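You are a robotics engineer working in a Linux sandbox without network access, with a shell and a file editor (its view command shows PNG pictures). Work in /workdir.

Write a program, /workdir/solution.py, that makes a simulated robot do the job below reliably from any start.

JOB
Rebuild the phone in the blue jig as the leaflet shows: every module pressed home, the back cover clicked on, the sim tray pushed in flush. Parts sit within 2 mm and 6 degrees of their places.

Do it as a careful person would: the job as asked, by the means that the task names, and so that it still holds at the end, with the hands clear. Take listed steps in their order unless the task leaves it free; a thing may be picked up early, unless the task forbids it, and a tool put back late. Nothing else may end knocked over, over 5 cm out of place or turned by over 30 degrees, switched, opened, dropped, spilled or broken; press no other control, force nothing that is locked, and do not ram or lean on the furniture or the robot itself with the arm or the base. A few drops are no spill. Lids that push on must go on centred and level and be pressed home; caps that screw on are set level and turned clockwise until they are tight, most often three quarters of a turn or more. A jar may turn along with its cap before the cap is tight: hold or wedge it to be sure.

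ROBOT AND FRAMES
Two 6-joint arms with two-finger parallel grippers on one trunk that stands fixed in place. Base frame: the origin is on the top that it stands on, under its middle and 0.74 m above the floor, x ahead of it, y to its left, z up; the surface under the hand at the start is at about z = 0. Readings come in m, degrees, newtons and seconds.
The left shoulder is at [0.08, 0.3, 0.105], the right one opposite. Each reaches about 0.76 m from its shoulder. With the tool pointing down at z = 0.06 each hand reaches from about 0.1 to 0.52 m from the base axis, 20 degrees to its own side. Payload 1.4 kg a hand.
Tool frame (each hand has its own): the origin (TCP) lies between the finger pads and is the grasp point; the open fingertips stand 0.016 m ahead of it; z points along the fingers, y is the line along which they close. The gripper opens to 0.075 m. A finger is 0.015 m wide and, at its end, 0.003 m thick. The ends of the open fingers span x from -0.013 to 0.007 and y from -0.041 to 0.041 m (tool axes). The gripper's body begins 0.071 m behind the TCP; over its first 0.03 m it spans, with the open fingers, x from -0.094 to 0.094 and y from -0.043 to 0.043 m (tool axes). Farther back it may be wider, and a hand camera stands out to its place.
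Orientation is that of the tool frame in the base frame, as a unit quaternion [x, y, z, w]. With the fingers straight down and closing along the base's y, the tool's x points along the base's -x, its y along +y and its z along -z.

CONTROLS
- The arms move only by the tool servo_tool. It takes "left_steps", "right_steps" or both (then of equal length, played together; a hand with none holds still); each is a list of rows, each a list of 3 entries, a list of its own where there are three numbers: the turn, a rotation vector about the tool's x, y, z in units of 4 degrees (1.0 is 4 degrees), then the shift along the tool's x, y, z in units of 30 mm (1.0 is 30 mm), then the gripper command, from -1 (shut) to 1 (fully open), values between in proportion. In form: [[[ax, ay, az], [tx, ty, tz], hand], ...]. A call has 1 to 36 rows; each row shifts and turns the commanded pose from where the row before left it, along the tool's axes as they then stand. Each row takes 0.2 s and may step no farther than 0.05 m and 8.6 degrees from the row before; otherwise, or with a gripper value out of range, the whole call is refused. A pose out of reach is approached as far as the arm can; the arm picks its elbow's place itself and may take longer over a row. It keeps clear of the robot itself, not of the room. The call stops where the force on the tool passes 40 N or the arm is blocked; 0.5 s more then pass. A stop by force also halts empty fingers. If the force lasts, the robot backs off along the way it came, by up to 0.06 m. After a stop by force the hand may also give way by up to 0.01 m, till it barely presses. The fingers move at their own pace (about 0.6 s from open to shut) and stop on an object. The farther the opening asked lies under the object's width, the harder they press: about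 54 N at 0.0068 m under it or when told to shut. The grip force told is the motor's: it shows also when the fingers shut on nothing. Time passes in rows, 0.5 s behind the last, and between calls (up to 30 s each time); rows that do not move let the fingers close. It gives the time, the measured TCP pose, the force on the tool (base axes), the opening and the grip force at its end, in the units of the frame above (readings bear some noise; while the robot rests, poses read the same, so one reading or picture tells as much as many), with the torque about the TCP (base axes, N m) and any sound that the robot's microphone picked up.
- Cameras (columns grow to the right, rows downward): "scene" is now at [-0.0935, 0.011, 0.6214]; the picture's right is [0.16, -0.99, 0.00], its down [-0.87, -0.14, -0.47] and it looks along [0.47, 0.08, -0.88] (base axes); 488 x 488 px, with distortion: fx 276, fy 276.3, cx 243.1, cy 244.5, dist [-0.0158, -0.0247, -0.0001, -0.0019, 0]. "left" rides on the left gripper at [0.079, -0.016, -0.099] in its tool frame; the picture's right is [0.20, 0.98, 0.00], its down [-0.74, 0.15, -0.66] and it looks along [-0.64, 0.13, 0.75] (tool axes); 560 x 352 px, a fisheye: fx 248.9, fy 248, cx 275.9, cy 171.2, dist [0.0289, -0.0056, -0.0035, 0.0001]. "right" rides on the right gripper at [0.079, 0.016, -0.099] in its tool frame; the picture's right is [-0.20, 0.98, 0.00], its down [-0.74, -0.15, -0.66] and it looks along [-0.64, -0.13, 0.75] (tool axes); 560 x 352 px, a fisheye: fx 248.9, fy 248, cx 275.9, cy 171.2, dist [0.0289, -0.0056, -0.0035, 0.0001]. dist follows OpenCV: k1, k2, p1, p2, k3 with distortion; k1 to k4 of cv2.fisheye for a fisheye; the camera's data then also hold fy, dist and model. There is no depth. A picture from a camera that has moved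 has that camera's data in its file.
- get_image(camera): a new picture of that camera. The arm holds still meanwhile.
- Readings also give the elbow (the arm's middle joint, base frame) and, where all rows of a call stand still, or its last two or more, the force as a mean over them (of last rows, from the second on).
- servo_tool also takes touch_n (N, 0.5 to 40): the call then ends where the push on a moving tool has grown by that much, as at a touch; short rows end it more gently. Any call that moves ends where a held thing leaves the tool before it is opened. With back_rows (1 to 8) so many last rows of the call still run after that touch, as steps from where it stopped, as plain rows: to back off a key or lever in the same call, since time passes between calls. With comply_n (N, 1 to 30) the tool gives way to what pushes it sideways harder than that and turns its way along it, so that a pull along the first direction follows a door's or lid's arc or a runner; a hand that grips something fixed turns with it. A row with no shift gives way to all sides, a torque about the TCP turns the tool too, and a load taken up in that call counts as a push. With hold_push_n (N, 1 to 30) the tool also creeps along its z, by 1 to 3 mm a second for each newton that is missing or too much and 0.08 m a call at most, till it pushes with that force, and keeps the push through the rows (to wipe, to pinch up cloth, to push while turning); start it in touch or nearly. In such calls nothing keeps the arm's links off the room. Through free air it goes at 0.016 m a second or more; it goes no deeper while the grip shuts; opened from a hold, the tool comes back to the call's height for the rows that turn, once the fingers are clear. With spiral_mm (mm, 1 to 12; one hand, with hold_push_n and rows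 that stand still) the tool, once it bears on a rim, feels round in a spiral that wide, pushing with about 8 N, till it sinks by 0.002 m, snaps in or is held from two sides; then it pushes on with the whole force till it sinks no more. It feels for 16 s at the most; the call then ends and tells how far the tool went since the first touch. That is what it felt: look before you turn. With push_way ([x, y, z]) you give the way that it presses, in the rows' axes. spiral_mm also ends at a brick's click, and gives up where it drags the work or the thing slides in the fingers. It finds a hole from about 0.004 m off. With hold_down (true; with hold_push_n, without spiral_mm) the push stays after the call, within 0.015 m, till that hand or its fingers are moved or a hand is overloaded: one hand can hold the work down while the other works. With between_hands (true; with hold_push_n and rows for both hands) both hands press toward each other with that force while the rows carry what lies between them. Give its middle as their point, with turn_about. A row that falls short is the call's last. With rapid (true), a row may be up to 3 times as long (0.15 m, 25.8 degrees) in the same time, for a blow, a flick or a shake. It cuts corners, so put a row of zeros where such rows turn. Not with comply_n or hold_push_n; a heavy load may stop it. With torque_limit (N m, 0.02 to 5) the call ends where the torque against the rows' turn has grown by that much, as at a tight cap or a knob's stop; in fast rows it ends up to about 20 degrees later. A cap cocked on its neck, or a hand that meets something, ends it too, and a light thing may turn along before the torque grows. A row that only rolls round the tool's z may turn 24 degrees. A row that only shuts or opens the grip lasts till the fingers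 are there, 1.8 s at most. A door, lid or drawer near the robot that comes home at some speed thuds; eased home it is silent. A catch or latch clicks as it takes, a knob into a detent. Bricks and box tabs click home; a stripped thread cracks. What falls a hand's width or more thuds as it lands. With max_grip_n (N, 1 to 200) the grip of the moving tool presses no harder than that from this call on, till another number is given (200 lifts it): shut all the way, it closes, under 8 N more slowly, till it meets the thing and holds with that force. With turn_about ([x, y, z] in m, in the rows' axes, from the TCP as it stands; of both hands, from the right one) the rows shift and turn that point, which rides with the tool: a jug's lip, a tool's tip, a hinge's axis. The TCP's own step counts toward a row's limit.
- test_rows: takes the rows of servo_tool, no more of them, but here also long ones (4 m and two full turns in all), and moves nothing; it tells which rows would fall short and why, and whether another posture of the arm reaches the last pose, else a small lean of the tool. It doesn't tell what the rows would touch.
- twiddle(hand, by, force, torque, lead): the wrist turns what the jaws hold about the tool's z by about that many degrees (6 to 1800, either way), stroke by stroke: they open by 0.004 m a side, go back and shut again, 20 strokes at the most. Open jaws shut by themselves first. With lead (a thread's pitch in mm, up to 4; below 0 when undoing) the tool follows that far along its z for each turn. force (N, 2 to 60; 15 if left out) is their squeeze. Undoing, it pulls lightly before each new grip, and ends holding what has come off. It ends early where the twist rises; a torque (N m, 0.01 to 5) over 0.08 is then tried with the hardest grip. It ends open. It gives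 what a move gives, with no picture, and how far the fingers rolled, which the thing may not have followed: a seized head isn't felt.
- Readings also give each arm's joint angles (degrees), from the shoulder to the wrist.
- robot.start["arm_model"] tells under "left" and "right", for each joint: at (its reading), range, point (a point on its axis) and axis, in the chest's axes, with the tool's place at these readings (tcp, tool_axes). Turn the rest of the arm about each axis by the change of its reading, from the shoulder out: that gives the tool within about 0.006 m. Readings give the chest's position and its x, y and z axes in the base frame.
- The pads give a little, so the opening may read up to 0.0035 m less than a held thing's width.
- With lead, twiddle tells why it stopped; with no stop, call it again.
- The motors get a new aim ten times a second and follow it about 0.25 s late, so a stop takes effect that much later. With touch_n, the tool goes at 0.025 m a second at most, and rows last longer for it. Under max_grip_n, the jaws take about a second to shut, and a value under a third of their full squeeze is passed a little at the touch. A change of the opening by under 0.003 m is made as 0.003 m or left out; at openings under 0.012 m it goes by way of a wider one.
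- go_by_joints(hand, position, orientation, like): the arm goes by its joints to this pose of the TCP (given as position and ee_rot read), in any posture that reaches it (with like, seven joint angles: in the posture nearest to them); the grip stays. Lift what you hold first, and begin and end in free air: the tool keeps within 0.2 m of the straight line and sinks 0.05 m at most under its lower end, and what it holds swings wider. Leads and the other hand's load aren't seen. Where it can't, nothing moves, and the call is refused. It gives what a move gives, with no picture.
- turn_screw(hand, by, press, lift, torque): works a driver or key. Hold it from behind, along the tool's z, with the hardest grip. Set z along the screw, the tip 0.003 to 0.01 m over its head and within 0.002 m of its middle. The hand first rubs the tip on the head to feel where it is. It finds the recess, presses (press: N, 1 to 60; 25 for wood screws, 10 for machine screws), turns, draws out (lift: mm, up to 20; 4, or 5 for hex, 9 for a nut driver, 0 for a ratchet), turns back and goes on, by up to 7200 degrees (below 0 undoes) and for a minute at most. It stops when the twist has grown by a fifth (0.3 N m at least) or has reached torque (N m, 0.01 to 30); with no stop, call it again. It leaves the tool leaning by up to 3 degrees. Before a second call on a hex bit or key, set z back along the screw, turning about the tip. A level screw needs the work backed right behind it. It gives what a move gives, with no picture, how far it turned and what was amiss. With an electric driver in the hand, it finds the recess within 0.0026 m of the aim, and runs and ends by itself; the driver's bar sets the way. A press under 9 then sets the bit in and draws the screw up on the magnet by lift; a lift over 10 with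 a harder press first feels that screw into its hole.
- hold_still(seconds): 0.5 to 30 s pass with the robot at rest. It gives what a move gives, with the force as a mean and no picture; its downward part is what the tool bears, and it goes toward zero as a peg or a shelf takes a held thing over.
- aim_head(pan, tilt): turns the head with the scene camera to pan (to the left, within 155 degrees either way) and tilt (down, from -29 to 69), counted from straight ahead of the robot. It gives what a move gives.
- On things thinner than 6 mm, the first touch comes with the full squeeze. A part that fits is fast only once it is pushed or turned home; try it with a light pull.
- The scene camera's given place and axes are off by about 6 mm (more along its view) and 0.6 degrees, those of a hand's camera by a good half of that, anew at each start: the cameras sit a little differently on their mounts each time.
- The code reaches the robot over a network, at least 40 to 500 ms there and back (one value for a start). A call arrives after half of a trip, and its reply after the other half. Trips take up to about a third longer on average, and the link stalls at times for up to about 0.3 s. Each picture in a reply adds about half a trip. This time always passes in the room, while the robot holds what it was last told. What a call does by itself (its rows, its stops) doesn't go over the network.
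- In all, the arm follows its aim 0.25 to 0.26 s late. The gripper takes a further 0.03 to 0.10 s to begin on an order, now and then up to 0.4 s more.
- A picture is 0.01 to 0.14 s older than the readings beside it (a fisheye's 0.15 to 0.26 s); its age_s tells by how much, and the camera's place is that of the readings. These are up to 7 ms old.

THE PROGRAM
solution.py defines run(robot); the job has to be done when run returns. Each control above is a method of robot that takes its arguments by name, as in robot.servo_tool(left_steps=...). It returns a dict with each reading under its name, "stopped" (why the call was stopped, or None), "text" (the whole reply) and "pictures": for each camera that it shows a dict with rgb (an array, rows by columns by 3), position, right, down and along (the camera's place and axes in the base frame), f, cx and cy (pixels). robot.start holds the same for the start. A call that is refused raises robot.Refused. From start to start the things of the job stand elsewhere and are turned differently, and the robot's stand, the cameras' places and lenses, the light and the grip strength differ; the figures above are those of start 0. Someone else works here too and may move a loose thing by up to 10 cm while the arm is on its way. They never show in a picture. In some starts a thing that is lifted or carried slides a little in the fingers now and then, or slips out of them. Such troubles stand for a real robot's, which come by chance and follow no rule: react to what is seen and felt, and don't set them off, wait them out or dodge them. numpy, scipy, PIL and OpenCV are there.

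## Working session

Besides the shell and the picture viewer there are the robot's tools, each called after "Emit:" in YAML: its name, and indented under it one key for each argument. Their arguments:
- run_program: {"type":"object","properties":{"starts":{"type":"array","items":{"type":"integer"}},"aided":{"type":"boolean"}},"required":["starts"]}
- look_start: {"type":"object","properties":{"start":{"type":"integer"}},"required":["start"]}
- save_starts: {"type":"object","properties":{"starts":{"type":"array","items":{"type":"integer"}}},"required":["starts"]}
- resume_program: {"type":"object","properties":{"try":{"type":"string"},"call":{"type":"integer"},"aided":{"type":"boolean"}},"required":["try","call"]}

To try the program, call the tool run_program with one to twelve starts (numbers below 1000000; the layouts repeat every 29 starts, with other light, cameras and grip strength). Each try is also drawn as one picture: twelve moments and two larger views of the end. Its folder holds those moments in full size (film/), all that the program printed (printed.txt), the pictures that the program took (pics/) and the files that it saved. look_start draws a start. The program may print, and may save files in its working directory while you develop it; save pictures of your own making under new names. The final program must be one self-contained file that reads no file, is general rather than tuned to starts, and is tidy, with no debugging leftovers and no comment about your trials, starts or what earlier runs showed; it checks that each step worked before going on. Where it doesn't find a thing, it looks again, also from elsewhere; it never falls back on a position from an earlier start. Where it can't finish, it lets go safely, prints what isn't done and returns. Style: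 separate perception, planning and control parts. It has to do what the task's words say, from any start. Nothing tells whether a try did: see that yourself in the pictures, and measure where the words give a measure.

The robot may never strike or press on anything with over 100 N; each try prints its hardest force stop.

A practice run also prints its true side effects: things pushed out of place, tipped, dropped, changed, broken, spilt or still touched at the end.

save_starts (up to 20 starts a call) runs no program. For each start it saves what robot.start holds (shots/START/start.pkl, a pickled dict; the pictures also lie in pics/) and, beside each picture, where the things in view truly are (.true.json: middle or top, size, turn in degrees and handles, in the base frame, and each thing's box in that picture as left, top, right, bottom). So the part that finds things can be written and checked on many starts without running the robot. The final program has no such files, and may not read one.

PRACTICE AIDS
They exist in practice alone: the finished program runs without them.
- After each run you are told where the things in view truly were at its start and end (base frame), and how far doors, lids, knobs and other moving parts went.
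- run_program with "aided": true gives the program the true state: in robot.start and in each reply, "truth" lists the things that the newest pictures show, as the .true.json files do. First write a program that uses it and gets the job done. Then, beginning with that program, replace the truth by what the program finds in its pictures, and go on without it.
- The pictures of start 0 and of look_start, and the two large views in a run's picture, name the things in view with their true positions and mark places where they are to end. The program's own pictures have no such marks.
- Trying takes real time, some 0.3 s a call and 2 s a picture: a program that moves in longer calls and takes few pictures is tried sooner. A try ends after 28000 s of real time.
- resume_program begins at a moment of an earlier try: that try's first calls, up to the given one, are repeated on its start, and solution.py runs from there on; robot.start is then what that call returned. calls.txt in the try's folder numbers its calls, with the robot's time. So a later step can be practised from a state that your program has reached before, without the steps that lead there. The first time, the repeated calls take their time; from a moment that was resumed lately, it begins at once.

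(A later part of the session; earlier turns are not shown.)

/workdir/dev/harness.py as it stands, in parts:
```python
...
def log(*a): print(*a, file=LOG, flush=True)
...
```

```bash
cd /workdir && cat > dev/f.sh <<'E'
#!/bin/bash
# f.sh RUN FROM_PATTERN [lines] [width] : compact log view
sed -n "/$2/,\$p" /workdir/runs/$1/log.txt | sed -e 's/array//g' -e 's/servo //' -e 's/rows /r/' -e 's/ wall .*//' -e 's/^   //' -e 's/  */ /g' -e 's/ t=[0-9.]*//' | grep -vE "picture [0-9]|^drift|r2 F=.{0,24}op=[0-9.]* gf=[0-9.]* $|first_reach|every row" | cut -c1-${4:-150} | head -${3:-40}
E
chmod +x dev/f.sh; dev/f.sh 031_start75 "#645 " 20; echo ==77; dev/f.sh 031_start77 "fit_in earpiece" 42; echo; dev/f.sh 031_start77 "fit_in back cover" 70 | tail -52
```

```text
#645 left r4 F=[-4.3, -1.0, 3.8] op=0.0 gf=38.1 
#646 left r6 F=[-7.1, 1.5, 6.4] op=0.0 gf=38.4 
#647 left r8 F=[0.1, 0.7, -0.6] op=0.0 gf=38.4 
#648 left r5 F=[-0.6, -0.4, 0.8] op=0.0 gf=38.4 
#649 left r6 F=[-1.2, -0.5, -0.6] op=0.0 gf=38.7 
#650 left r5 F=[0.1, -0.4, -0.1] op=0.0 gf=38.5 
pushed [ 5.7 -0.52 1.08]
#651 left r5 F=[0.8, 0.0, -0.1] op=0.0 gf=38.7 
== @651 is_flush sim tray
#653 left r5 F=[0.0, 1.0, -0.3] op=0.0 gf=38.5 
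#654 left r9 F=[-0.5, 0.3, -0.9] op=74.4 gf=0.1 
L136 jig m0.81 s0.8 jump [ 0.1 0.1 -0.1] tip [-30.2 30.1 51.6]
protrusion [-0.39 -0.37 -0.55 -0.73 -0.77 -0.63 -0.54 -0.49 -0.52 -0.65 -0.76 -0.82 -0.83 -0.8 -0.74 -0.64 -0.5 -0.42 -0.37 -0.39 -0.44 -0.57 -0.82]
RESULT sim tray (([267., 149., 27.]), -1.0, 5, ([25., 29.])) (([281., 120., 29.]), -2.0, 5, ([22., 35.]))
== @656 retire
#657 left r9 F=[0.0, -0.7, -1.3] op=74.4 gf=0.2 
== @657 end
==77
== @145 fit_in earpiece
== @145 fetch earpiece
== @145 choose earpiece 
== @146 pick earpiece left yaw 0 pitch 0 cost 0.0
#147 left r7 F=[-2.1, -0.1, -0.8] op=19.1 gf=0.1 
L36 boa m0.87 s1.6 jump [-0.4 -0.6 0.4] tip [62. -3. 53.6] | m0.94 e0.80 px637 rel [ 0.3 -0. 0. 0. -0. -0.1] TRUE [276. 194. 17.] -17 tilt 0
L37 boa m0.88 s1.2 jump [-0.2 0.2 0.2] tip [59.8 -2.7 25.1] | m0.90 e0.76 px777 rel [ 0.4 -0.1 -0. 0. 0. -0.8] TRUE [276. 194. 17.] -17 tilt 0
#151 left r3 F=[-1.2, 0.8, 0.1] op=19.1 gf=0.1 
L38 boa m0.87 s0.8 jump [-0.3 0. -0.1] tip [59.5 -2.5 17. ] | m0.83 e0.69 px791 rel [ 0.7 -0. -0. -0. 0. -1. ] TRUE [276. 194. 17.] -17 tilt 0
#153 left r4 {'max_grip_n': 15.0} F=[-2.9, 0.8, 0.5] op=9.2 gf=25.5 
held off [ 0.67 -0. 0.12 0. -0.08 0. ]
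#154 left r4 F=[-0.4, 0.6, -0.7] op=9.2 gf=25.3 
== @154 lay_in earpiece
#155 left r4 F=[-0.2, -0.2, -0.7] op=9.2 gf=25.2 
#156 left r7 F=[0.1, 0.9, -0.8] op=9.2 gf=25.4 
L39 jig m0.90 s2.1 jump [-0.1 0.4 0.5] tip [-18.6 54.3 47.7] | m0.94 e0.65 px310 rel [-1.7 -0.7 20.1 0.1 3.4 -0.5] TRUE [200. 74. 47.] -1 tilt 3
L40 jig m0.90 s1.0 jump [-0.1 0.1 0.2] tip [-17.5 55.5 36.2] | m0.88 e0.61 px309 rel [-0.4 0.5 8.6 -0.2 1.9 0.1] TRUE [201. 75. 36.] -1 tilt 3
drop 4.143070688950067 hover 7.800000000000001
L41 jig m0.90 s1.2 jump [-0.1 0.1 -0.2] tip [-17.3 55.2 31.6] | m0.89 e0.47 px246 rel [0. 0.3 3.7 0.2 2.2 0.1] TRUE [201. 75. 31.] 0 tilt 3
release [-0.01 0.21 -0.6 ]
#163 left r1 F=[0.3, -1.0, 1.1] op=14.1 gf=0.1 
#164 left r4 F=[2.8, -2.8, 0.8] op=14.1 gf=0.0 
L42 jig m0.90 s1.3 jump [ 0.4 -0.2 0.2] tip [-17.1 54.8 44. ] | m0.95 e0.86 px501 rel [-0.1 0.3 0.3 -1.4 -1.6 -0.2] TRUE [201. 75. 28.] -1 tilt 0
== @165 press earpiece left yaw 0 pitch 0 cost 0.0
L43 jig m0.90 s0.6 jump [-0.1 -0. 0.2] tip [-16.3 55.5 35.6]
#169 left r4 F=[0.7, -0.8, 4.5] op=0.0 gf=7.5 
touch [-0.03 0.33 1.18]
#170 left r18 F=[-0.8, 0.7, 8.0] op=0.0 gf=7.8 
#171 left r5 F=[-0.1, 0.2, 2.7] op=0.0 gf=8.0 
#172 left r3 F=[0.3, 0.5, 11.5] op=0.0 gf=7.5 
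#173 left r3 F=[1.7, 1.6, 18.5] op=0.0 gf=7.4 
#174 left r5 F=[1.9, -0.3, 3.3] op=0.0 gf=7.8 
after [-1.35 -1.15 1.2 ] False
#175 left r18 F=[0.4, 2.1, 7.3] op=0.0 gf=7.9 
#176 left r5 F=[1.2, 0.7, 2.9] op=0.0 gf=7.6 
#177 left r3 F=[1.8, 0.4, 11.1] op=0.0 gf=7.7 
#178 left r3 F=[2.0, 0.5, 19.4] op=0.0 gf=7.5 
#179 left r5 F=[-0.5, 1.2, 2.0] op=0.0 gf=7.9 
after [-1.43 -1.31 1.31] False
#180 left r18 F=[0.9, 1.7, 8.2] op=0.0 gf=7.5 
#181 left r5 F=[0.5, 0.6, 2.7] op=0.0 gf=7.3 
#182 left r3 F=[0.3, -0.1, 10.1] op=0.0 gf=8.1 

#465 left r20 F=[0.3, 1.9, -0.8] op=59.5 gf=13.8 
L111 jig m0.87 s2.6 jump [-0.1 -1.1 0.2] tip [ 0.5 -1.3 46.6] | m0.81 e0.65 px5167 rel [ 0.2 -1.5 15. 1.4 0. 0.2] TRUE [218. 19. 47.] 0 tilt 1
L112 jig m0.86 s1.6 jump [ 0.3 0.2 -0.1] tip [ 0.5 -0.2 33.6] | m0.82 e0.52 px5203 rel [ 0.2 -0.3 2.2 1. -0.1 -0.1] TRUE [218. 20. 34.] 0 tilt 1
drop 1.5499999999999998 hover 5.0
L113 jig m0.86 s1.0 jump [ 0.2 0. -0.1] tip [ 0.4 -0.3 32.4] | m0.82 e0.52 px5249 rel [-0. -0.3 1. 1. -0.1 -0. ] TRUE [218. 20. 33.] 0 tilt 1
L114 jig m0.86 s0.9 jump [ 0.2 -0. -0.3] tip [ 0.5 -0.3 32.3] | m0.82 e0.52 px5279 rel [ 0.1 -0.3 0.8 1.4 0.1 -0.1] TRUE [219. 20. 33.] 0 tilt 1
L115 jig m0.86 s0.7 jump [-0.3 -0.2 -0.1] tip [ 0. -0.4 32. ] | m0.83 e0.54 px5286 rel [-0.4 -0.3 0.8 1.1 -0.3 -0.3] TRUE [218. 20. 33.] 0 tilt 1
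release [ 0.04 -0.34 0.61]
#492 left r1 F=[0.3, -0.1, 0.3] op=63.4 gf=0.0 
#493 left r4 F=[-0.2, 0.0, 0.0] op=63.4 gf=0.0 
L116 jig m0.85 s1.3 jump [ 0.2 -0.1 -0.2] tip [-0.3 2.6 33. ] | m0.80 e0.51 px5476 rel [-0.6 -0. 0.8 1.4 -0.3 -0.4] TRUE [218. 20. 33.] 0 tilt 1
== @494 press back cover left yaw -90 pitch 0 cost 2.4
#496 left r1 F=[-1.1, 2.5, -0.3] op=33.4 gf=0.0 
L117 jig m0.82 s3.2 jump [ 0.2 0.5 -0.4] tip [ 0.2 0.6 39.1]
#501 left r3 F=[0.4, 1.4, 3.4] op=0.0 gf=40.1 
touch [0.39 0.31 1.04]
#502 left r3 F=[-0.5, 1.7, 12.0] op=0.0 gf=39.6 
#503 left r3 F=[0.3, -2.0, 17.8] op=0.0 gf=40.1 
#504 left r3 F=[-0.1, -2.8, 21.6] op=0.0 gf=40.3 
#505 left r3 F=[0.5, -1.4, 26.2] op=0.0 gf=40.1 NOTE ['heard: snap']
#506 left r5 F=[0.1, -0.9, 4.7] op=0.0 gf=40.1 
after [1.03 1.35 0.23] True
#507 left r3 F=[1.5, -3.0, -0.3] op=0.0 gf=39.9 NOTE ['heard: pop']
== @507 press port board right yaw 0 pitch 0 cost 0.0
#508 left r17 F=[1.3, 0.6, 1.7] op=0.0 gf=40.4 
#509 right r14 F=[0.0, -0.8, -0.1] op=0.0 gf=39.7 
L118 jig m0.83 s4.3 jump [ 0.6 -0.3 -1.5] tip [ 0.2 -57.5 38.1]
L119 jig m0.83 s1.8 jump [ 0.1 -0.2 -0.3] tip [ 0.2 -57.5 39.7]
#515 right r4 F=[0.5, -0.4, 1.3] op=0.0 gf=40.4 
touch [ 0.21 -0.06 -0.05]
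#516 right r3 F=[0.4, -0.3, 8.6] op=0.0 gf=39.9 
#517 right r3 F=[1.6, -0.6, 14.9] op=0.0 gf=40.4 
#518 right r3 F=[1.7, -0.1, 19.1] op=0.0 gf=39.8 
#519 right r3 F=[1.9, -0.6, 23.5] op=0.0 gf=39.7 
#520 right r3 F=[2.5, 0.3, 27.1] op=0.0 gf=39.6 
#521 right r5 F=[1.0, 0.0, 2.0] op=0.0 gf=40.2 
after [-0.15 -0.52 -0.77] False
#522 right r18 F=[0.9, 1.3, 6.4] op=0.0 gf=39.8 
#523 right r5 F=[-0.5, -0.9, 1.3] op=0.0 gf=39.9 
#524 right r3 F=[0.4, 0.8, 9.8] op=0.0 gf=40.4 
#525 right r3 F=[1.1, -0.7, 13.8] op=0.0 gf=40.7 
#526 right r3 F=[3.1, -0.2, 19.3] op=0.0 gf=40.1 
#527 right r3 F=[2.1, 0.0, 24.2] op=0.0 gf=39.8 
#528 right r3 F=[2.1, -1.8, 27.1] op=0.0 gf=39.8 
#529 right r5 F=[1.3, -0.6, 0.6] op=0.0 gf=40.4 
after [-1.38 0.51 -0.72] False
#530 right r18 F=[0.3, -0.5, 6.6] op=0.0 gf=40.0 
#531 right r5 F=[0.8, 0.7, 2.2] op=0.0 gf=40.4 
#532 right r3 F=[-1.0, -2.4, 8.2] op=0.0 gf=39.7 
#533 right r3 F=[0.8, -0.2, 14.3] op=0.0 gf=39.8 
#534 right r3 F=[2.6, -0.2, 18.9] op=0.0 gf=40.1 
#535 right r3 F=[1.7, 0.3, 24.6] op=0.0 gf=39.9 
```

```bash
cd /workdir && dev/f.sh 031_start77 "#182 " 200 | grep -vE "^#.*op=[0-9.]* gf=[0-9.]* $" | head -32;  grep -E "RESULT|heard" runs/031_start77/log.txt | sed -e 's/array//g' | cut -c1-140 | head -40
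```

```text
after [-1.33 -1.14 1.12] False
L44 jig m0.88 s1.6 jump [-0.1 0.7 -0.2] tip [-17.1 53.4 50.4] | m0.94 e0.79 px635 rel [-0.6 -0.1 0.4 -0.3 -0.2 0.1] TRUE [201. 74. 28.] 0 tilt 0
TROUBLE earpiece the earpiece does not go home
== @187 recover earpiece
== @187 survey
afar 0.58 0.91 [208. 18.]
afar 0.56 0.65 [209. 18.]
afar 0.3 0.38 [255. -28.]
afar 0.63 0.91 [211. 212.]
afar 0.56 0.69 [211. 212.]
afar 0.46 0.87 [ 201. -180.]
afar 0.73 0.82 [321. -33.]
afar 0.62 0.79 [321. -33.]
afar 0.53 0.69 [339. -22.]
== @189 find earpiece 
search [(0.95, 0.59, ([202., 75., 26.]), -180, 3), (0.95, 0.59, ([202., 75., 26.]), 0, 3)]
== @192 press earpiece left yaw 0 pitch 0 cost 0.0
L47 jig m0.88 s2.3 jump [-0. 1.1 0. ] tip [-17. 56.3 36.1]
L48 jig m0.89 s0.9 jump [-0.2 -0.1 0.1] tip [-17.3 54.6 35.6]
touch [ 0.21 -0.49 0.61]
after [ 0.75 -0.31 0.58] False
L49 jig m0.88 s1.1 jump [-0.1 -0.1 0.2] tip [-15.8 55. 47.9] | m0.94 e0.82 px640 rel [-0.6 0. 0.3 0.2 -0.3 0.3] TRUE [201. 74. 28.] 1 tilt 0
RESULT earpiece (([201., 74., 28.]), 1.0, 0, ([25., 31.])) (([218., 20., 26.]), 0.0, 0, ([22., 30.]))
== @207 fit_in small camera
== @207 fetch small camera
== @207 choose small camera 
== @208 pick small camera left yaw 0 pitch 0 cost 0.0
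L50 boa m0.87 s3.5 jump [-0.1 0.4 0.9] tip [60.1 36.1 51.5] | m0.88 e0.61 px553 rel [ 0.4 0.2 0. 0. -0. 0.3] TRUE [287. 230. 18.] -17 tilt 0
L51 boa m0.87 s1.4 jump [-0.2 0.2 0.1] tip [59.2 36.2 26.6] | m0.81 e0.55 px624 rel [ 0.5 -0. -0. 0. 0. -7. ] TRUE [287. 230. 18.] -17 tilt 0
L52 boa m0.88 s0.8 jump [-0.3 -0.6 0. ] tip [60.1 35.1 16.4] | m0.73 e0.65 px642 rel [ 0.4 -0.1 -0. 0. 0. -6.8] TRUE [287. 230. 18.] -17 tilt 0
L53 boa m0.88 s0.7 jump [ 0.1 0.6 -0. ] tip [61.3 36.8 15.9] | m0.69 e0.55 px648 rel [ 0.4 -0.2 -0. 0. 0. -7.5] TRUE [287. 230. 18.] -17 tilt 0
L54 boa m0.87 s1.8 jump [ 0. -0.5 0.2] tip [60.5 35.8 16.1] | m0.67 e0.57 px652 rel [ 0.2 -0. -0. 0. 0. -4.2] TRUE [287. 230. 18.] -17 tilt 0
   #34 servo right rows 3  t=50.1 F=[0.6, -0.6, 15.1] op=0.0 gf=39.9 NOTE ['heard: snap']
RESULT port board (([218., -37.,  27.]), 0.0, 0, ([25., 30.])) (([218.,  20.,  26.]), 0.0, 0, ([22., 30.]))
   #79 servo left rows 3  t=98.7 F=[3.4, -0.8, 15.7] op=0.0 gf=0.0 NOTE ['heard: snap']
RESULT main board (([218.,  49.,  29.]), 0.0, 0, ([28., 31.])) (([218.,  20.,  26.]), 0.0, 0, ([22., 30.]))
   #110 servo left rows 3  t=136.6 F=[0.3, 1.0, 14.7] op=0.0 gf=0.1 NOTE ['heard: snap']
RESULT radio shield (([233.,  57.,  31.]), 1.0, 0, ([29., 32.])) (([218.,  20.,  26.]), 0.0, 0, ([22., 30.]))
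   #143 servo left rows 3  t=177.1 F=[1.3, 0.1, 16.9] op=0.0 gf=5.7 NOTE ['heard: snap']
RESULT shield plate (([208.,  49.,  31.]), 0.0, 0, ([29., 32.])) (([218.,  20.,  26.]), 0.0, 0, ([22., 30.]))
RESULT earpiece (([201.,  74.,  28.]), 1.0, 0, ([25., 31.])) (([218.,  20.,  26.]), 0.0, 0, ([22., 30.]))
   #253 servo left rows 3  t=338.3 F=[2.0, -1.7, 14.9] op=0.3 gf=0.1 NOTE ['heard: snap']
RESULT small camera (([220.,  74.,  28.]), 0.0, 0, ([25., 32.])) (([218.,  20.,  26.]), 0.0, 0, ([22., 30.]))
   #286 servo left rows 3  t=378.8 F=[3.6, -2.0, 16.0] op=0.0 gf=25.7 NOTE ['heard: snap']
RESULT large camera (([236.,  75.,  28.]), 1.0, 0, ([25., 32.])) (([218.,  20.,  26.]), 0.0, 0, ([22., 30.]))
RESULT vibration motor (([224., -23.,  28.]), 0.0, 0, ([25., 31.])) (([218.,  20.,  26.]), 0.0, 0, ([22., 30.]))
   #366 servo right rows 3  t=480.9 F=[1.7, 1.4, 14.7] op=0.0 gf=28.2 NOTE ['heard: snap']
RESULT loudspeaker (([204., -24.,  28.]), 0.0, 0, ([25., 31.])) (([218.,  20.,  26.]), 0.0, 0, ([22., 30.]))
RESULT battery (([212.,   8.,  28.]), 0.0, 0, ([25., 31.])) (([218.,  20.,  26.]), 0.0, 0, ([22., 30.]))
   #437 servo right rows 3  t=573.9 F=[1.1, 1.7, 11.4] op=0.0 gf=40.5 NOTE ['heard: snap']
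RESULT link strip (([240.,   2.,  30.]), 0.0, 0, ([27., 32.])) (([218.,  20.,  26.]), 0.0, 0, ([22., 30.]))
   #505 servo left rows 3  t=663.6 F=[0.5, -1.4, 26.2] op=0.0 gf=40.1 NOTE ['heard: snap']
   #507 servo left rows 3  t=666.7 F=[1.5, -3.0, -0.3] op=0.0 gf=39.9 NOTE ['heard: pop']
```

```bash
cd /workdir && for r in runs/03[01]_*; do [ -n "$(grep 'press back' $r/log.txt)" ] || continue; echo -n "$(basename $r | cut -c5-) "; sed -n '/lay_in back cover/,/RESULT back/p' $r/log.txt | awk '/^release/{rel=$0; f=1} f&&/^L/{match($0,/tip \[[^]]*\]/); t=substr($0,RSTART,RLENGTH); match($0,/rel .*/); l=substr($0,RSTART); f=0} /^touch/&&!tt{tt=$0} /heard: snap/&&!F{match($0,/F=[^]]*/); F=substr($0,RSTART,RLENGTH)} /^after/&&!a{a=$0} END{print t,l,tt,F,a}' | sed 's/  */ /g'; done; echo; dev/f.sh 031_start69 "fit_in back cover" 22 170; dev/f.sh 031_start75 "fit_in back cover" 32 170 | tail -24
```

```text
start59 tip [-0.3 -0.9 46.2] rel [-0.3 0.1 1.7 0.6 0.8 -0.2] TRUE [318. 20. 33.] 0 tilt 0 touch [ 0.45 -0.5 0.57] F=[0.1, -2.6, 25.4 after [ 0.16 -0.55 -0.58] True
start61 tip [ 0.3 -0.6 44.3] rel [-0.5 0.4 2.2 0.3 -0.6 0.1] TRUE [318. 20. 33.] 0 tilt 0 touch [ 0.25 -1.03 0.49] F=[-0.4, -1.6, 24.6 after [-0.08 -0.81 -0.93] True
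start62 tip [ 0.2 0.3 43.3] rel [-0.2 0.6 2.2 0.1 -0.4 -0. ] TRUE [268. -30. 33.] 0 tilt 0 touch [0.31 0.42 0.04] F=[-0.1, -3.1, 24.5 after [ 0.45 0.87 -1.24] True
start64 tip [-0.9 1.6 43.2] rel [-0.5 0.6 2.3 0.6 -0.3 -0.3] TRUE [268. 20. 33.] 0 tilt 0 touch [ 0.27 0.48 -0.67] F=[-0.1, -2.8, 28.1 after [ 0.08 0.55 -1.54] True
start65 tip [ 1.2 2. 41.9] rel [-0.7 0.8 1.3 1. 0.8 -0.4] TRUE [318. 121. 33.] 0 tilt 0 touch [ 0.59 -0.73 0.41] F=[0.0, -2.5, 23.1 after [-0.25 -1.45 -0.94] True
start60 tip [-0.7 -1.7 42.9] rel [-0.2 0.3 2.5 -0.5 -0.9 0.2] TRUE [318. 20. 33.] 0 tilt 0 touch [ 0.94 0.93 -0.07] F=[-1.3, 2.8, 22.3 after [-0.85 1.68 1.67] True
start66 tip [-0.1 1. 41.5] rel [-0.4 0.7 1.8 0.6 0.3 -0.4] TRUE [318. 21. 33.] 0 tilt 0 touch [-0.66 -0.84 0.28] F=[-1.1, -2.9, 25.7 after [-0.43 -0.5 -0.74] True
start69 tip [-0.1 0.5 44.4] rel [-0.2 0.5 1.5 1.4 -0.2 0.1] TRUE [318. 120. 33.] 0 tilt 0 touch [-0.22 -0.04 -0.32] F=[-0.1, 0.4, 25.2 after [-0.75 -0.27 -1.45] True
start70 tip [ 1.2 -0.7 44.7] rel [-0.1 -0.5 1.9 0.5 -0.2 -0. ] TRUE [318. 19. 33.] 0 tilt 0 touch [-0.21 -0.36 0.23] F=[-1.2, -1.8, 23.6 after [-0.12 0.05 -1.56] True
start73 tip [-0.6 0.2 43.2] rel [ 0. -0. 2.4 0.1 -1.4 0.1] TRUE [318. -30. 33.] 0 tilt 0 touch [ 0.68 0.5 -0.15] F=[-0.5, 2.8, 23.3 after [ 0.5 0.47 -1.41] True
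start74 tip [ 1.7 -6.1 40.1] rel [-0.3 0.1 2.3 0.5 -0.8 -0. ] TRUE [268. 69. 33.] 0 tilt 0 touch [ 0.15 -0.64 0.04] F=[-0.2, 0.0, 25.0 after [ 0.15 -0.52 -1.21] True
start75 tip [ 0.2 -0.5 43.3] rel [-0.3 0.2 2. 0.5 0.1 -0.1] TRUE [268. 120. 33.] 0 tilt 0 touch [-0.58 0.03 -0.33] F=[-0.1, -3.3, 22.9 after [-0.3 0.4 -1.72] True
start76 tip [-0.4 0.6 41.2] rel [-0.6 0.3 1.6 1.2 -0.9 -0.1] TRUE [318. 20. 33.] 0 tilt 0 touch [-0.47 -0.16 -0.54] F=[0.0, -2.4, 23.2 after [-0.78 -0.2 -1.78] True
start77 tip [-0.3 2.6 33. ] rel [-0.6 -0. 0.8 1.4 -0.3 -0.4] TRUE [218. 20. 33.] 0 tilt 1 touch [0.39 0.31 1.04] F=[0.5, -1.4, 26.2 after [1.03 1.35 0.23] True
start91 tip [ 1.3 0.5 46.3] rel [-0.3 0.3 1.9 0. -0.1 -0.2] TRUE [268. -30. 33.] 0 tilt 0 touch [ 0.23 -0.16 0.49] F=[-0.1, -3.8, 22.5 after [-0.35 -0.26 -0.21] True

== @428 fit_in back cover
== @428 fetch back cover
== @428 choose back cover 
== @429 pick back cover left yaw -90 pitch 5 cost 8.9
#430 left r18 F=[6.6, -3.7, 0.9] op=74.2 gf=0.1 
L103 bac m0.94 s3.1 jump [ 0.2 -0.6 -0.7] tip [-4.7 -1.4 51.1] TRUE [436. 61. 4.] 109 tilt 0
#432 left r3 F=[6.3, -4.5, 0.8] op=74.2 gf=0.0 
L104 bac m0.88 s5.4 jump [ 0.1 -0.5 -1.2] tip [-0.7 0.5 12.2] TRUE [436. 61. 4.] 109 tilt 0
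#434 left r3 F=[-2.5, 0.9, 0.2] op=74.2 gf=0.1 
L105 bac m0.87 s2.4 jump [0.3 0.5 0.7] tip [ 1. -0.5 3.9] TRUE [436. 61. 4.] 109 tilt 0
L106 bac m0.88 s0.8 jump [0.1 0.2 0. ] tip [ 0. -0.8 3. ] TRUE [436. 61. 4.] 109 tilt 0
#444 left r4 {'max_grip_n': 15.0} F=[-5.8, 2.6, -0.8] op=62.3 gf=0.0 
#445 left r1 F=[-3.5, 2.1, -1.2] op=73.8 gf=0.0 
TROUBLE back cover the fingers missed the back cover
== @445 recover back cover
== @445 survey
#446 left r6 F=[-7.0, 4.5, -2.2] op=73.8 gf=0.0 
#447 left r16 F=[-1.6, -1.9, -1.4] op=73.8 gf=0.0 
afar 0.41 0.87 [324. 116.]
afar 0.38 0.6 [324. 116.]
afar 0.3 0.34 [373. 70.]
afar 0.54 0.84 [350. 272.]
== @478 recover back cover
== @478 survey
#479 left r20 F=[-0.5, 0.1, 0.3] op=74.4 gf=0.0 
afar 0.44 0.89 [261. 115.]
afar 0.41 0.62 [261. 115.]
afar 0.51 0.84 [275. 347.]
afar 0.48 0.63 [275. 347.]
afar 0.3 0.49 [244. 329.]
afar 0.74 0.85 [375. 160.]
afar 0.66 0.82 [375. 160.]
afar 0.46 0.83 [376. 161.]
== @480 find back cover 
#482 left r16 F=[-0.3, -0.6, 0.4] op=74.4 gf=0.2 
search [(0.89, 0.91, ([392., 167., 2.]), -41, 1), (0.86, 0.76, ([392., 167., 2.]), 139, 1), (0.68, 0.63, ([408., 186., 0.]), -41, 6), (0.56, 0.37, ([400., 166., 27.]), -4
== @483 fetch back cover
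== @483 choose back cover 
== @484 pick back cover left yaw -90 pitch 0 cost 0.0
#485 left r33 F=[-0.4, 0.9, -0.7] op=74.4 gf=0.1 
L113 bac m0.88 s2.5 jump [ 0.4 -1.1 -0.5] tip [ 3. -0.5 51.5] TRUE [383. 166. 4.] -41 tilt 0
#487 left r3 F=[1.3, -1.4, 0.0] op=74.4 gf=0.0 
L114 bac m0.78 s1.1 jump [ 0.1 -0.2 -0.1] tip [ 1. -1. 13.8] TRUE [383. 166. 4.] -41 tilt 0
#489 left r3 F=[-0.5, 1.4, 1.3] op=74.4 gf=0.1 
L115 bac m0.78 s1.8 jump [-0.4 0.1 -0.2] tip [-0.3 -0.2 2.1] TRUE [383. 166. 4.] -41 tilt 0
#491 left r4 {'max_grip_n': 15.0} F=[-0.2, -0.2, 1.1] op=59.6 gf=13.6 
```

```bash
cd /workdir && ls && wc -l src/* && cat src/a_geometry.py src/b_models.py
```

```text
build.sh
dev
pics
runs
shots
solution.py
src
start0
  137 src/a_geometry.py
  162 src/b_models.py
  334 src/c_vision.py
   50 src/d_search.py
  143 src/e_estimate.py
  309 src/f_scene.py
  142 src/g_plan.py
  157 src/h_control.py
  391 src/i_job.py
 1825 total
from dataclasses import dataclass, replace
from itertools import islice, product

import cv2
import numpy as np
import scipy.sparse as sparse
from scipy.optimize import least_squares
from scipy.spatial import ConvexHull
from scipy.spatial.transform import Rotation


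# ----------------------------------------------------------------------------
# Geometry. Lengths are in mm, angles in degrees, poses are 4 x 4 matrices.
# ----------------------------------------------------------------------------

def pose(shift=(0, 0, 0), turn=(0, 0, 0)):
    """Pose from a shift and a rotation vector."""
    result = np.eye(4)
    result[:3, :3] = Rotation.from_rotvec(turn, degrees=True).as_matrix()
    result[:3, 3] = shift
    return result


def flat_pose(x, y, z=0.0, yaw=0.0):
    return pose((x, y, z), (0, 0, yaw))


def hand_pose(point, yaw, pitch=0.0):
    """Fingers down at a point. At yaw 0 they close along y and the camera looks toward +x;
    a positive pitch leans the fingers the way the camera looks."""
    return flat_pose(*point, yaw) @ pose(turn=(0, 180 - pitch, 0))


def inverse(frame):
    result = np.eye(4)
    result[:3, :3] = frame[:3, :3].T
    result[:3, 3] = -frame[:3, :3].T @ frame[:3, 3]
    return result


def carry(frame, points):
    return np.asarray(points, float) @ frame[:3, :3].T + frame[:3, 3]


def turn_of(frame):
    return Rotation.from_matrix(frame[..., :3, :3]).as_rotvec(degrees=True)


def twist_of(frame):
    """Shift and rotation vector of a pose, as six numbers."""
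    return np.r_[frame[:3, 3], turn_of(frame)]


def yaw_of(frame):
    return np.degrees(np.arctan2(frame[1, 0] - frame[0, 1], frame[0, 0] + frame[1, 1]))


def tilt_of(frame):
    return np.degrees(np.arccos(np.clip(frame[2, 2], -1, 1)))


def raised(frame, height):
    return pose((0, 0, height)) @ frame


def at_height(frame, height):
    return raised(frame, height - frame[2, 3])


def wrap(angle, period=360.0):
    return (angle + period / 2) % period - period / 2


class Solid:
    """A convex piece of a model: the hull of some points, in one colour.
    With a `floor` colour it is a hollow in the pieces listed before it."""

    def __init__(self, points, colour, floor=None):
        points = np.asarray(points, float)
        planes = ConvexHull(points).equations
        planes = planes[np.unique(planes.round(5) + 0.0, axis=0, return_index=True)[1]]
        self.points, self.colour, self.floor = points, colour, floor
        self.normals, self.offsets = planes[:, :3], -planes[:, 3]
        low, high = points.min(0), points.max(0)
        steps = [np.linspace(a, b, 2 + int((b - a) / 20)) for a, b in zip(low, high)]
        self.cage = np.stack(np.meshgrid(*steps), -1).reshape(-1, 3)


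def prism(outline, z0, z1, colour):
    return Solid([(x, y, z) for x, y in outline for z in (z0, z1)], colour)


def rounded(size_x, size_y, radius, steps=4):
    """Outline of a rectangle with round corners, counter-clockwise."""
    outline = []
    for quarter, (sx, sy) in enumerate([(1, 1), (-1, 1), (-1, -1), (1, -1)]):
        for angle in np.radians(90 * quarter + np.linspace(0, 90, steps if radius else 1)):
            outline.append((sx * (size_x / 2 - radius) + radius * np.cos(angle),
                            sy * (size_y / 2 - radius) + radius * np.sin(angle)))
    return np.array(outline)


def box(x, y, size_x, size_y, z0, z1, colour, radius=0.0):
    return prism(rounded(size_x, size_y, radius) + (x, y), z0, z1, colour)


def span(x0, x1, y0, y1, z0, z1, colour):
    return box((x0 + x1) / 2, (y0 + y1) / 2, abs(x1 - x0), abs(y1 - y0), z0, z1, colour)


def disc(x, y, diameter, z0, z1, colour):
    angles = np.radians(np.arange(0, 360, 22.5))
    radius = 1.013 * diameter / 2
    return prism(np.c_[x + radius * np.cos(angles), y + radius * np.sin(angles)], z0, z1, colour)


def ring(outer, inner, z0, z1, colour):
    """The wall between two outlines with equally many points."""
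    return [prism([outer[i - 1], outer[i], inner[i], inner[i - 1]], z0, z1, colour)
            for i in range(len(outer))]


def moved(solids, frame):
    return [Solid(carry(frame, solid.points), solid.colour, solid.floor) for solid in solids]


def surface(solids, places):
    """Height of the solids' top over level places."""
    heights = np.zeros(len(places))
    for solid in solids:
        near = np.flatnonzero(((places > solid.cage[0, :2]) & (places < solid.cage[-1, :2])).all(1))
        gaps, slopes = solid.offsets - places[near] @ solid.normals[:, :2].T, solid.normals[:, 2]
        levels = gaps / np.where(abs(slopes) < 1e-6, 1e-6, slopes)
        top, bottom = levels[:, slopes > -1e-6].min(1), levels[:, slopes <= -1e-6].max(1)
        changed = (top > bottom) & (top > heights[near])
        heights[near[changed]] = (top if solid.floor is None else np.minimum(bottom, heights[near]))[changed]
    return heights


# ----------------------------------------------------------------------------
# Models of the things. Each has its origin in the middle of its underside and,
# once built in, its axes along the jig's: y toward the phone's camera end.
# ----------------------------------------------------------------------------

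COLOURS = {
    "table": (185, 150, 100), "finger": (62, 60, 58), "blue": (55, 125, 215), "pad": (62, 62, 62),
    "screw": (205, 205, 205), "case": (165, 165, 165), "deck": (150, 152, 156), "rib": (62, 62, 64),
    "slot": (15, 15, 15), "pink": (200, 155, 170), "post": (170, 130, 140), "green": (40, 125, 70),
    "navy": (70, 95, 170), "chip": (65, 65, 68), "die": (100, 100, 108), "gold": (220, 175, 60),
    "steel": (200, 200, 202), "copper": (215, 125, 65), "white": (225, 225, 215), "black": (55, 55, 55),
    "red": (190, 55, 50), "glass": (50, 52, 65), "yellow": (240, 200, 60), "orange": (230, 140, 40),
    "teal": (65, 165, 160), "print": (130, 130, 130),
}

POST_TOP = 14.0
DECK = 28.0
RIM = 30.0
POCKETS = [  # middle, size and floor
    (-5.5, -12.3, 43.5, 47.9, 25.4), (0, -57.1, 54.2, 12.1, 25.4), (-14, -43.7, 26.3, 12.7, 25.4),
    (6.4, -43.7, 12.7, 12.7, 25.5), (18.6, 55.1, 14.7, 14.4, 24.6), (1.9, 55.1, 13.4, 13.3, 25.1),
    (-16.6, 55, 18.2, 11.2, 25.2)]


def jig_solids():
    solids = [box(0, 0, 83.5, 180.2, 0, 5.7, "blue"), box(0, 0, 51.9, 144.5, 5.7, 22, "pad")]
    for a in (1, -1):
        solids.append(span(-16, 16, 66.6 * a, 72.2 * a, 5.7, 26.9, "blue"))
        for b in (1, -1):
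            solids += [disc(34.2 * a, 82.4 * b, 5.6, 5.7, 7.5, "screw"),
                       span(30.6 * a, 36.1 * a, 44.2 * b, 58.2 * b, 5.7, 26.9, "blue")]
    outer, inner = rounded(56.75, 128.75, 3.75, 3), rounded(55, 127, 2.85, 3)
    solids += [box(0, 0, 60, 132, 22.4, DECK - 0.07, "case", 5.4), prism(inner, 26, DECK, "deck")]
    for x, y, size_x, size_y, _ in POCKETS:
        low, high = rounded(size_x, size_y, 0) + (x, y), rounded(size_x + 2.15, size_y + 2.15, 0) + (x, y)
        solids.append(Solid([(*p, DECK - 0.7) for p in low] + [(*p, DECK + 0.02) for p in high], "rib", "deck"))
    for x, y, size_x, size_y, floor in POCKETS:
        solids.append(Solid(box(x, y, size_x, size_y, floor, DECK - 0.68, "rib").points, "rib", "deck"))
    solids += ring(outer, inner, 25, RIM, "rib")
    solids += [box(0, y, 55.2, 1.24, 27, 29.05, "rib") for y in (46.35, 12.2)]
    return solids + [span(-30.03, -29, 20.7, 37.5, 25.2, 27.15, "slot")]


def finger_solids(opening, margin=0.0):
    """Both fingers in the tip's axes: the tool's, moved to the middle of the fingertips' edge."""
    sections = [(-0.8, -6, 6, -0.14, 2.7), (-27.3, -30.7, 5.7, 0.83, 7.66), (-67.7, -56.7, 6, 3.3, 24.4)]
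    corners = [[(x, 0.5065 * opening + y, z + margin) for x in (back - margin, front + margin)
                for y in (inner - margin, outer + margin)] for z, back, front, inner, outer in sections]
    return [Solid(np.array(lower + upper) * (1, side, 1), "finger")
            for side in (1, -1) for lower, upper in zip(corners, corners[1:])]


TIP_IN_TOOL = pose((-0.8, 0, 16.5))
TIP_LENGTH = 12.0
WIDEST = 75.0
PALM = [span(-30, 9, -80, 80, -96, -62, "finger")]
GRIPPER_BODY = np.array([(x, y, -87.5) for x in (-94, 94) for y in (-43, 0, 43)] + [(-10, y, -70) for y in (-85, 85)])


@dataclass(eq=False)
class Part:
    """`grips` are ways to hold it, best first: the axis across which the fingers close, the place
    of the fingertips' middle, and the width there. `post` is its stand's place and size on its
    rest. It looks the same after a turn by `symmetry`, and its underside is `hollow` so deep."""
    name: str
    solids: list
    rest: str
    post: tuple
    seat: tuple
    grips: list
    snaps: bool = True
    symmetry: float = 360.0
    hollow: float = 0.0

    def __post_init__(self):
        self.size = np.ptp(np.vstack([solid.points for solid in self.solids]), axis=0)
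        self.top = self.height((0, 0))
        half = self.size[:2] / 2 - 0.6
        grid = np.stack(np.meshgrid(*[np.linspace(-end, end, 2 + int(end)) for end in half]), -1).reshape(-1, 2)
        grid = grid[surface(self.solids, grid) > 0]
        self.sole = np.c_[grid, self.hollow * (abs(grid) < half - 0.1).all(1)]

    def height(self, place):
        return surface(self.solids, np.array([place[:2]], float))[0]


def both_ways(size_x, size_y, z):
    return [("y", (0, 0, z), size_y), ("x", (0, 0, z), size_x)]


def camera_solids(side, barrel, glass, colour):
    return [box(0, 0, side, side, 0, 5.1, "steel"), disc(0, 0, barrel, 1, 7.8, colour), disc(0, 0, glass, 1, 7.9, "glass")]


PORT_BOARD = Part(
    "port board",
    [box(0, 0, 53.7, 11.5, 0, 1.35, "navy"), box(22.3, 2.2, 7.6, 6.3, 0.5, 2.3, "gold"),
     box(11, 0, 6, 7.9, 0.5, 4.3, "chip"), box(0, -1.5, 8.4, 7.4, 0.5, 4.2, "steel"),
     box(-17.1, 0, 11.9, 7.9, 0.5, 4.3, "chip")],
    "module rest", (-45.1, -42.1, 34.6, 7.6, 14), (0, -57.1, 25.4),
    [("y", (0, 0, -1.4), 11.5), ("y", (-17.1, 0, 1.4), 7.9), ("y", (13, 0, 1.4), 7.9)])
MAIN_BOARD = Part(
    "main board",
    [box(0, 0, 53.7, 32.1, 0, 1.6, "green"), box(-10, 0, 23, 19, 1, 3.65, "chip"), box(-10, 0, 12.1, 12.2, 1, 3.75, "die"),
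     box(15, 8, 13.8, 9.9, 1, 3.55, "chip"), box(22.3, -11.2, 6.6, 6, 1, 1.9, "gold")],
    "board rest", (-45, 30, 39.5, 20.5, 14.3), (0, 29.3, DECK), both_ways(53.7, 32, -1.2) + [("y", (-10, 0, 1.6), 19)])
RADIO_SHIELD = Part(
    "radio shield",
    [box(0, 0, 16.8, 12.9, 0, 2.8, "copper", 1.5)] + [box(x, 0, 1.1, 1.1, 1, 2.83, "black") for x in (-4, 4)],
    "board rest", (60.1, -40.1, 10.4, 7.4, 16), (15, 37.3, 29.5), both_ways(17, 13, 0), symmetry=180, hollow=2)
SHIELD_PLATE = Part(
    "shield plate",
    [box(0, 0, 26.1, 22.1, 0, 3, "steel", 1.5)] +
    [box(x, y, 1.1, 1.1, 1, 3.03, "black") for x in (-8, 0, 8) for y in (-6, 6)],
    "board rest", (-55, -28.2, 17.2, 14.5, 16), (-10, 29.3, 29.5), both_ways(26, 22, 0), symmetry=180, hollow=2)
EARPIECE = Part(
    "earpiece", [box(0, 0, 17.1, 9.9, 0, 6, "white", 0.8), box(0, 0, 12.8, 4.8, 1, 6.05, "chip")],
    "board rest", (60.2, -2.1, 11.4, 7.2, 14), (-16.6, 55, 25.2), both_ways(17, 10, 3), snaps=False, symmetry=180)
SMALL_CAMERA = Part(
    "small camera", camera_solids(11.5, 10.1, 5.75, "red"),
    "board rest", (60.2, 36, 7.7, 7.9, 14), (1.9, 55.1, 25.1), both_ways(11.5, 11.5, 2.3), symmetry=90)
LARGE_CAMERA = Part(
    "large camera", camera_solids(12.5, 10.9, 6.7, "black"),
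    "board rest", (18, 36, 8.6, 8.3, 14), (18.6, 55.1, 24.6), both_ways(12.5, 12.5, 2.3), symmetry=90)
MOTOR = Part(
    "vibration motor", [disc(0, 0, 11.3, 0, 5.7, "gold"), disc(0, 0, 7, 1, 5.8, "chip")],
    "module rest", (14.1, -2, 7.6, 7.5, 14), (6.4, -43.7, 25.5), both_ways(11.3, 11.3, 2.7), snaps=False, symmetry=0.1)
LOUDSPEAKER = Part(
    "loudspeaker", [box(0, 0, 25.7, 11.9, 0, 6.4, "black", 1), box(0, 0, 18.3, 8.3, 1, 6.5, "steel")],
    "module rest", (14.1, -42.1, 17.8, 7.7, 14), (-14, -43.7, 25.4), both_ways(25.7, 12, 3.2), symmetry=180)
BATTERY = Part(
    "battery", [span(-21.25, 21.25, -23.6, 17.4, 0, 6, "chip"), span(-21.25, 21.25, 17.4, 23.6, 0, 6, "yellow")],
    "module rest", (-46.1, 24.2, 28, 33, 14), (-5.5, -12.3, 25.4), both_ways(42.5, 47, 2.8)[::-1], snaps=False)
LINK_STRIP = Part(
    "link strip",
    [box(0, 0, 8.4, 76, 0, 2.25, "orange")] + [box(0, y, 7.9, 7.7, 2.25, 4.6, "steel") for y in (-34.2, 34.2)],
    "module rest", (60.3, 4, 5.4, 47.4, 14), (22.3, -18, 28.1),
    [("x", (0, y, -0.5), 8.4) for y in (0, -18, 18, -32, 32)], symmetry=180)
BACK_COVER = Part(
    "back cover",
    [box(0, 0, 59.5, 132, 0, 7.6, "teal", 5.7), box(10.6, 54.7, 33.8, 18.2, 1, 7.7, "black", 4.7),
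     disc(18.9, 54.7, 12.1, 1, 7.8, "steel"), disc(2.5, 54.7, 10.8, 1, 7.8, "steel"),
     disc(18.9, 54.7, 9.4, 1, 7.85, "glass"), disc(2.5, 54.7, 8.35, 1, 7.85, "glass")],
    None, None, (0, 0, DECK), [("x", (0, y, 2.5), 60) for y in (0, -25, 25)], hollow=5)
SIM_TRAY = Part(
    "sim tray",
    [span(-12.6, 15.1, -8.05, 8.05, 0, 1.45, "steel"), span(-15.1, -12.6, -8, 8, 0, 1.75, "teal"),
     span(-8, 7.8, -5.5, 5.5, 0.5, 1.55, "white"), span(-2.8, 6.3, -3.85, 3.85, 0.5, 1.6, "gold")],
    "board rest", (2, -28.2, 19.8, 11.5, 14), (-15, 29.1, 25.1), [("y", (-10, 0, -3.2), 16)], snaps=False)

LEAFLET_ORDER = [PORT_BOARD, MAIN_BOARD, RADIO_SHIELD, SHIELD_PLATE, EARPIECE, SMALL_CAMERA, LARGE_CAMERA,
                 MOTOR, LOUDSPEAKER, BATTERY, LINK_STRIP, BACK_COVER, SIM_TRAY]


def rest_solids(name):
    return [box(0, 0, 170, 120, 0, 6, "pink")] + [
        box(*part.post[:4], 6, part.post[4], "post") for part in LEAFLET_ORDER if part.rest == name]


FIXTURES = {"jig": jig_solids(), "board rest": rest_solids("board rest"), "module rest": rest_solids("module rest")}
```

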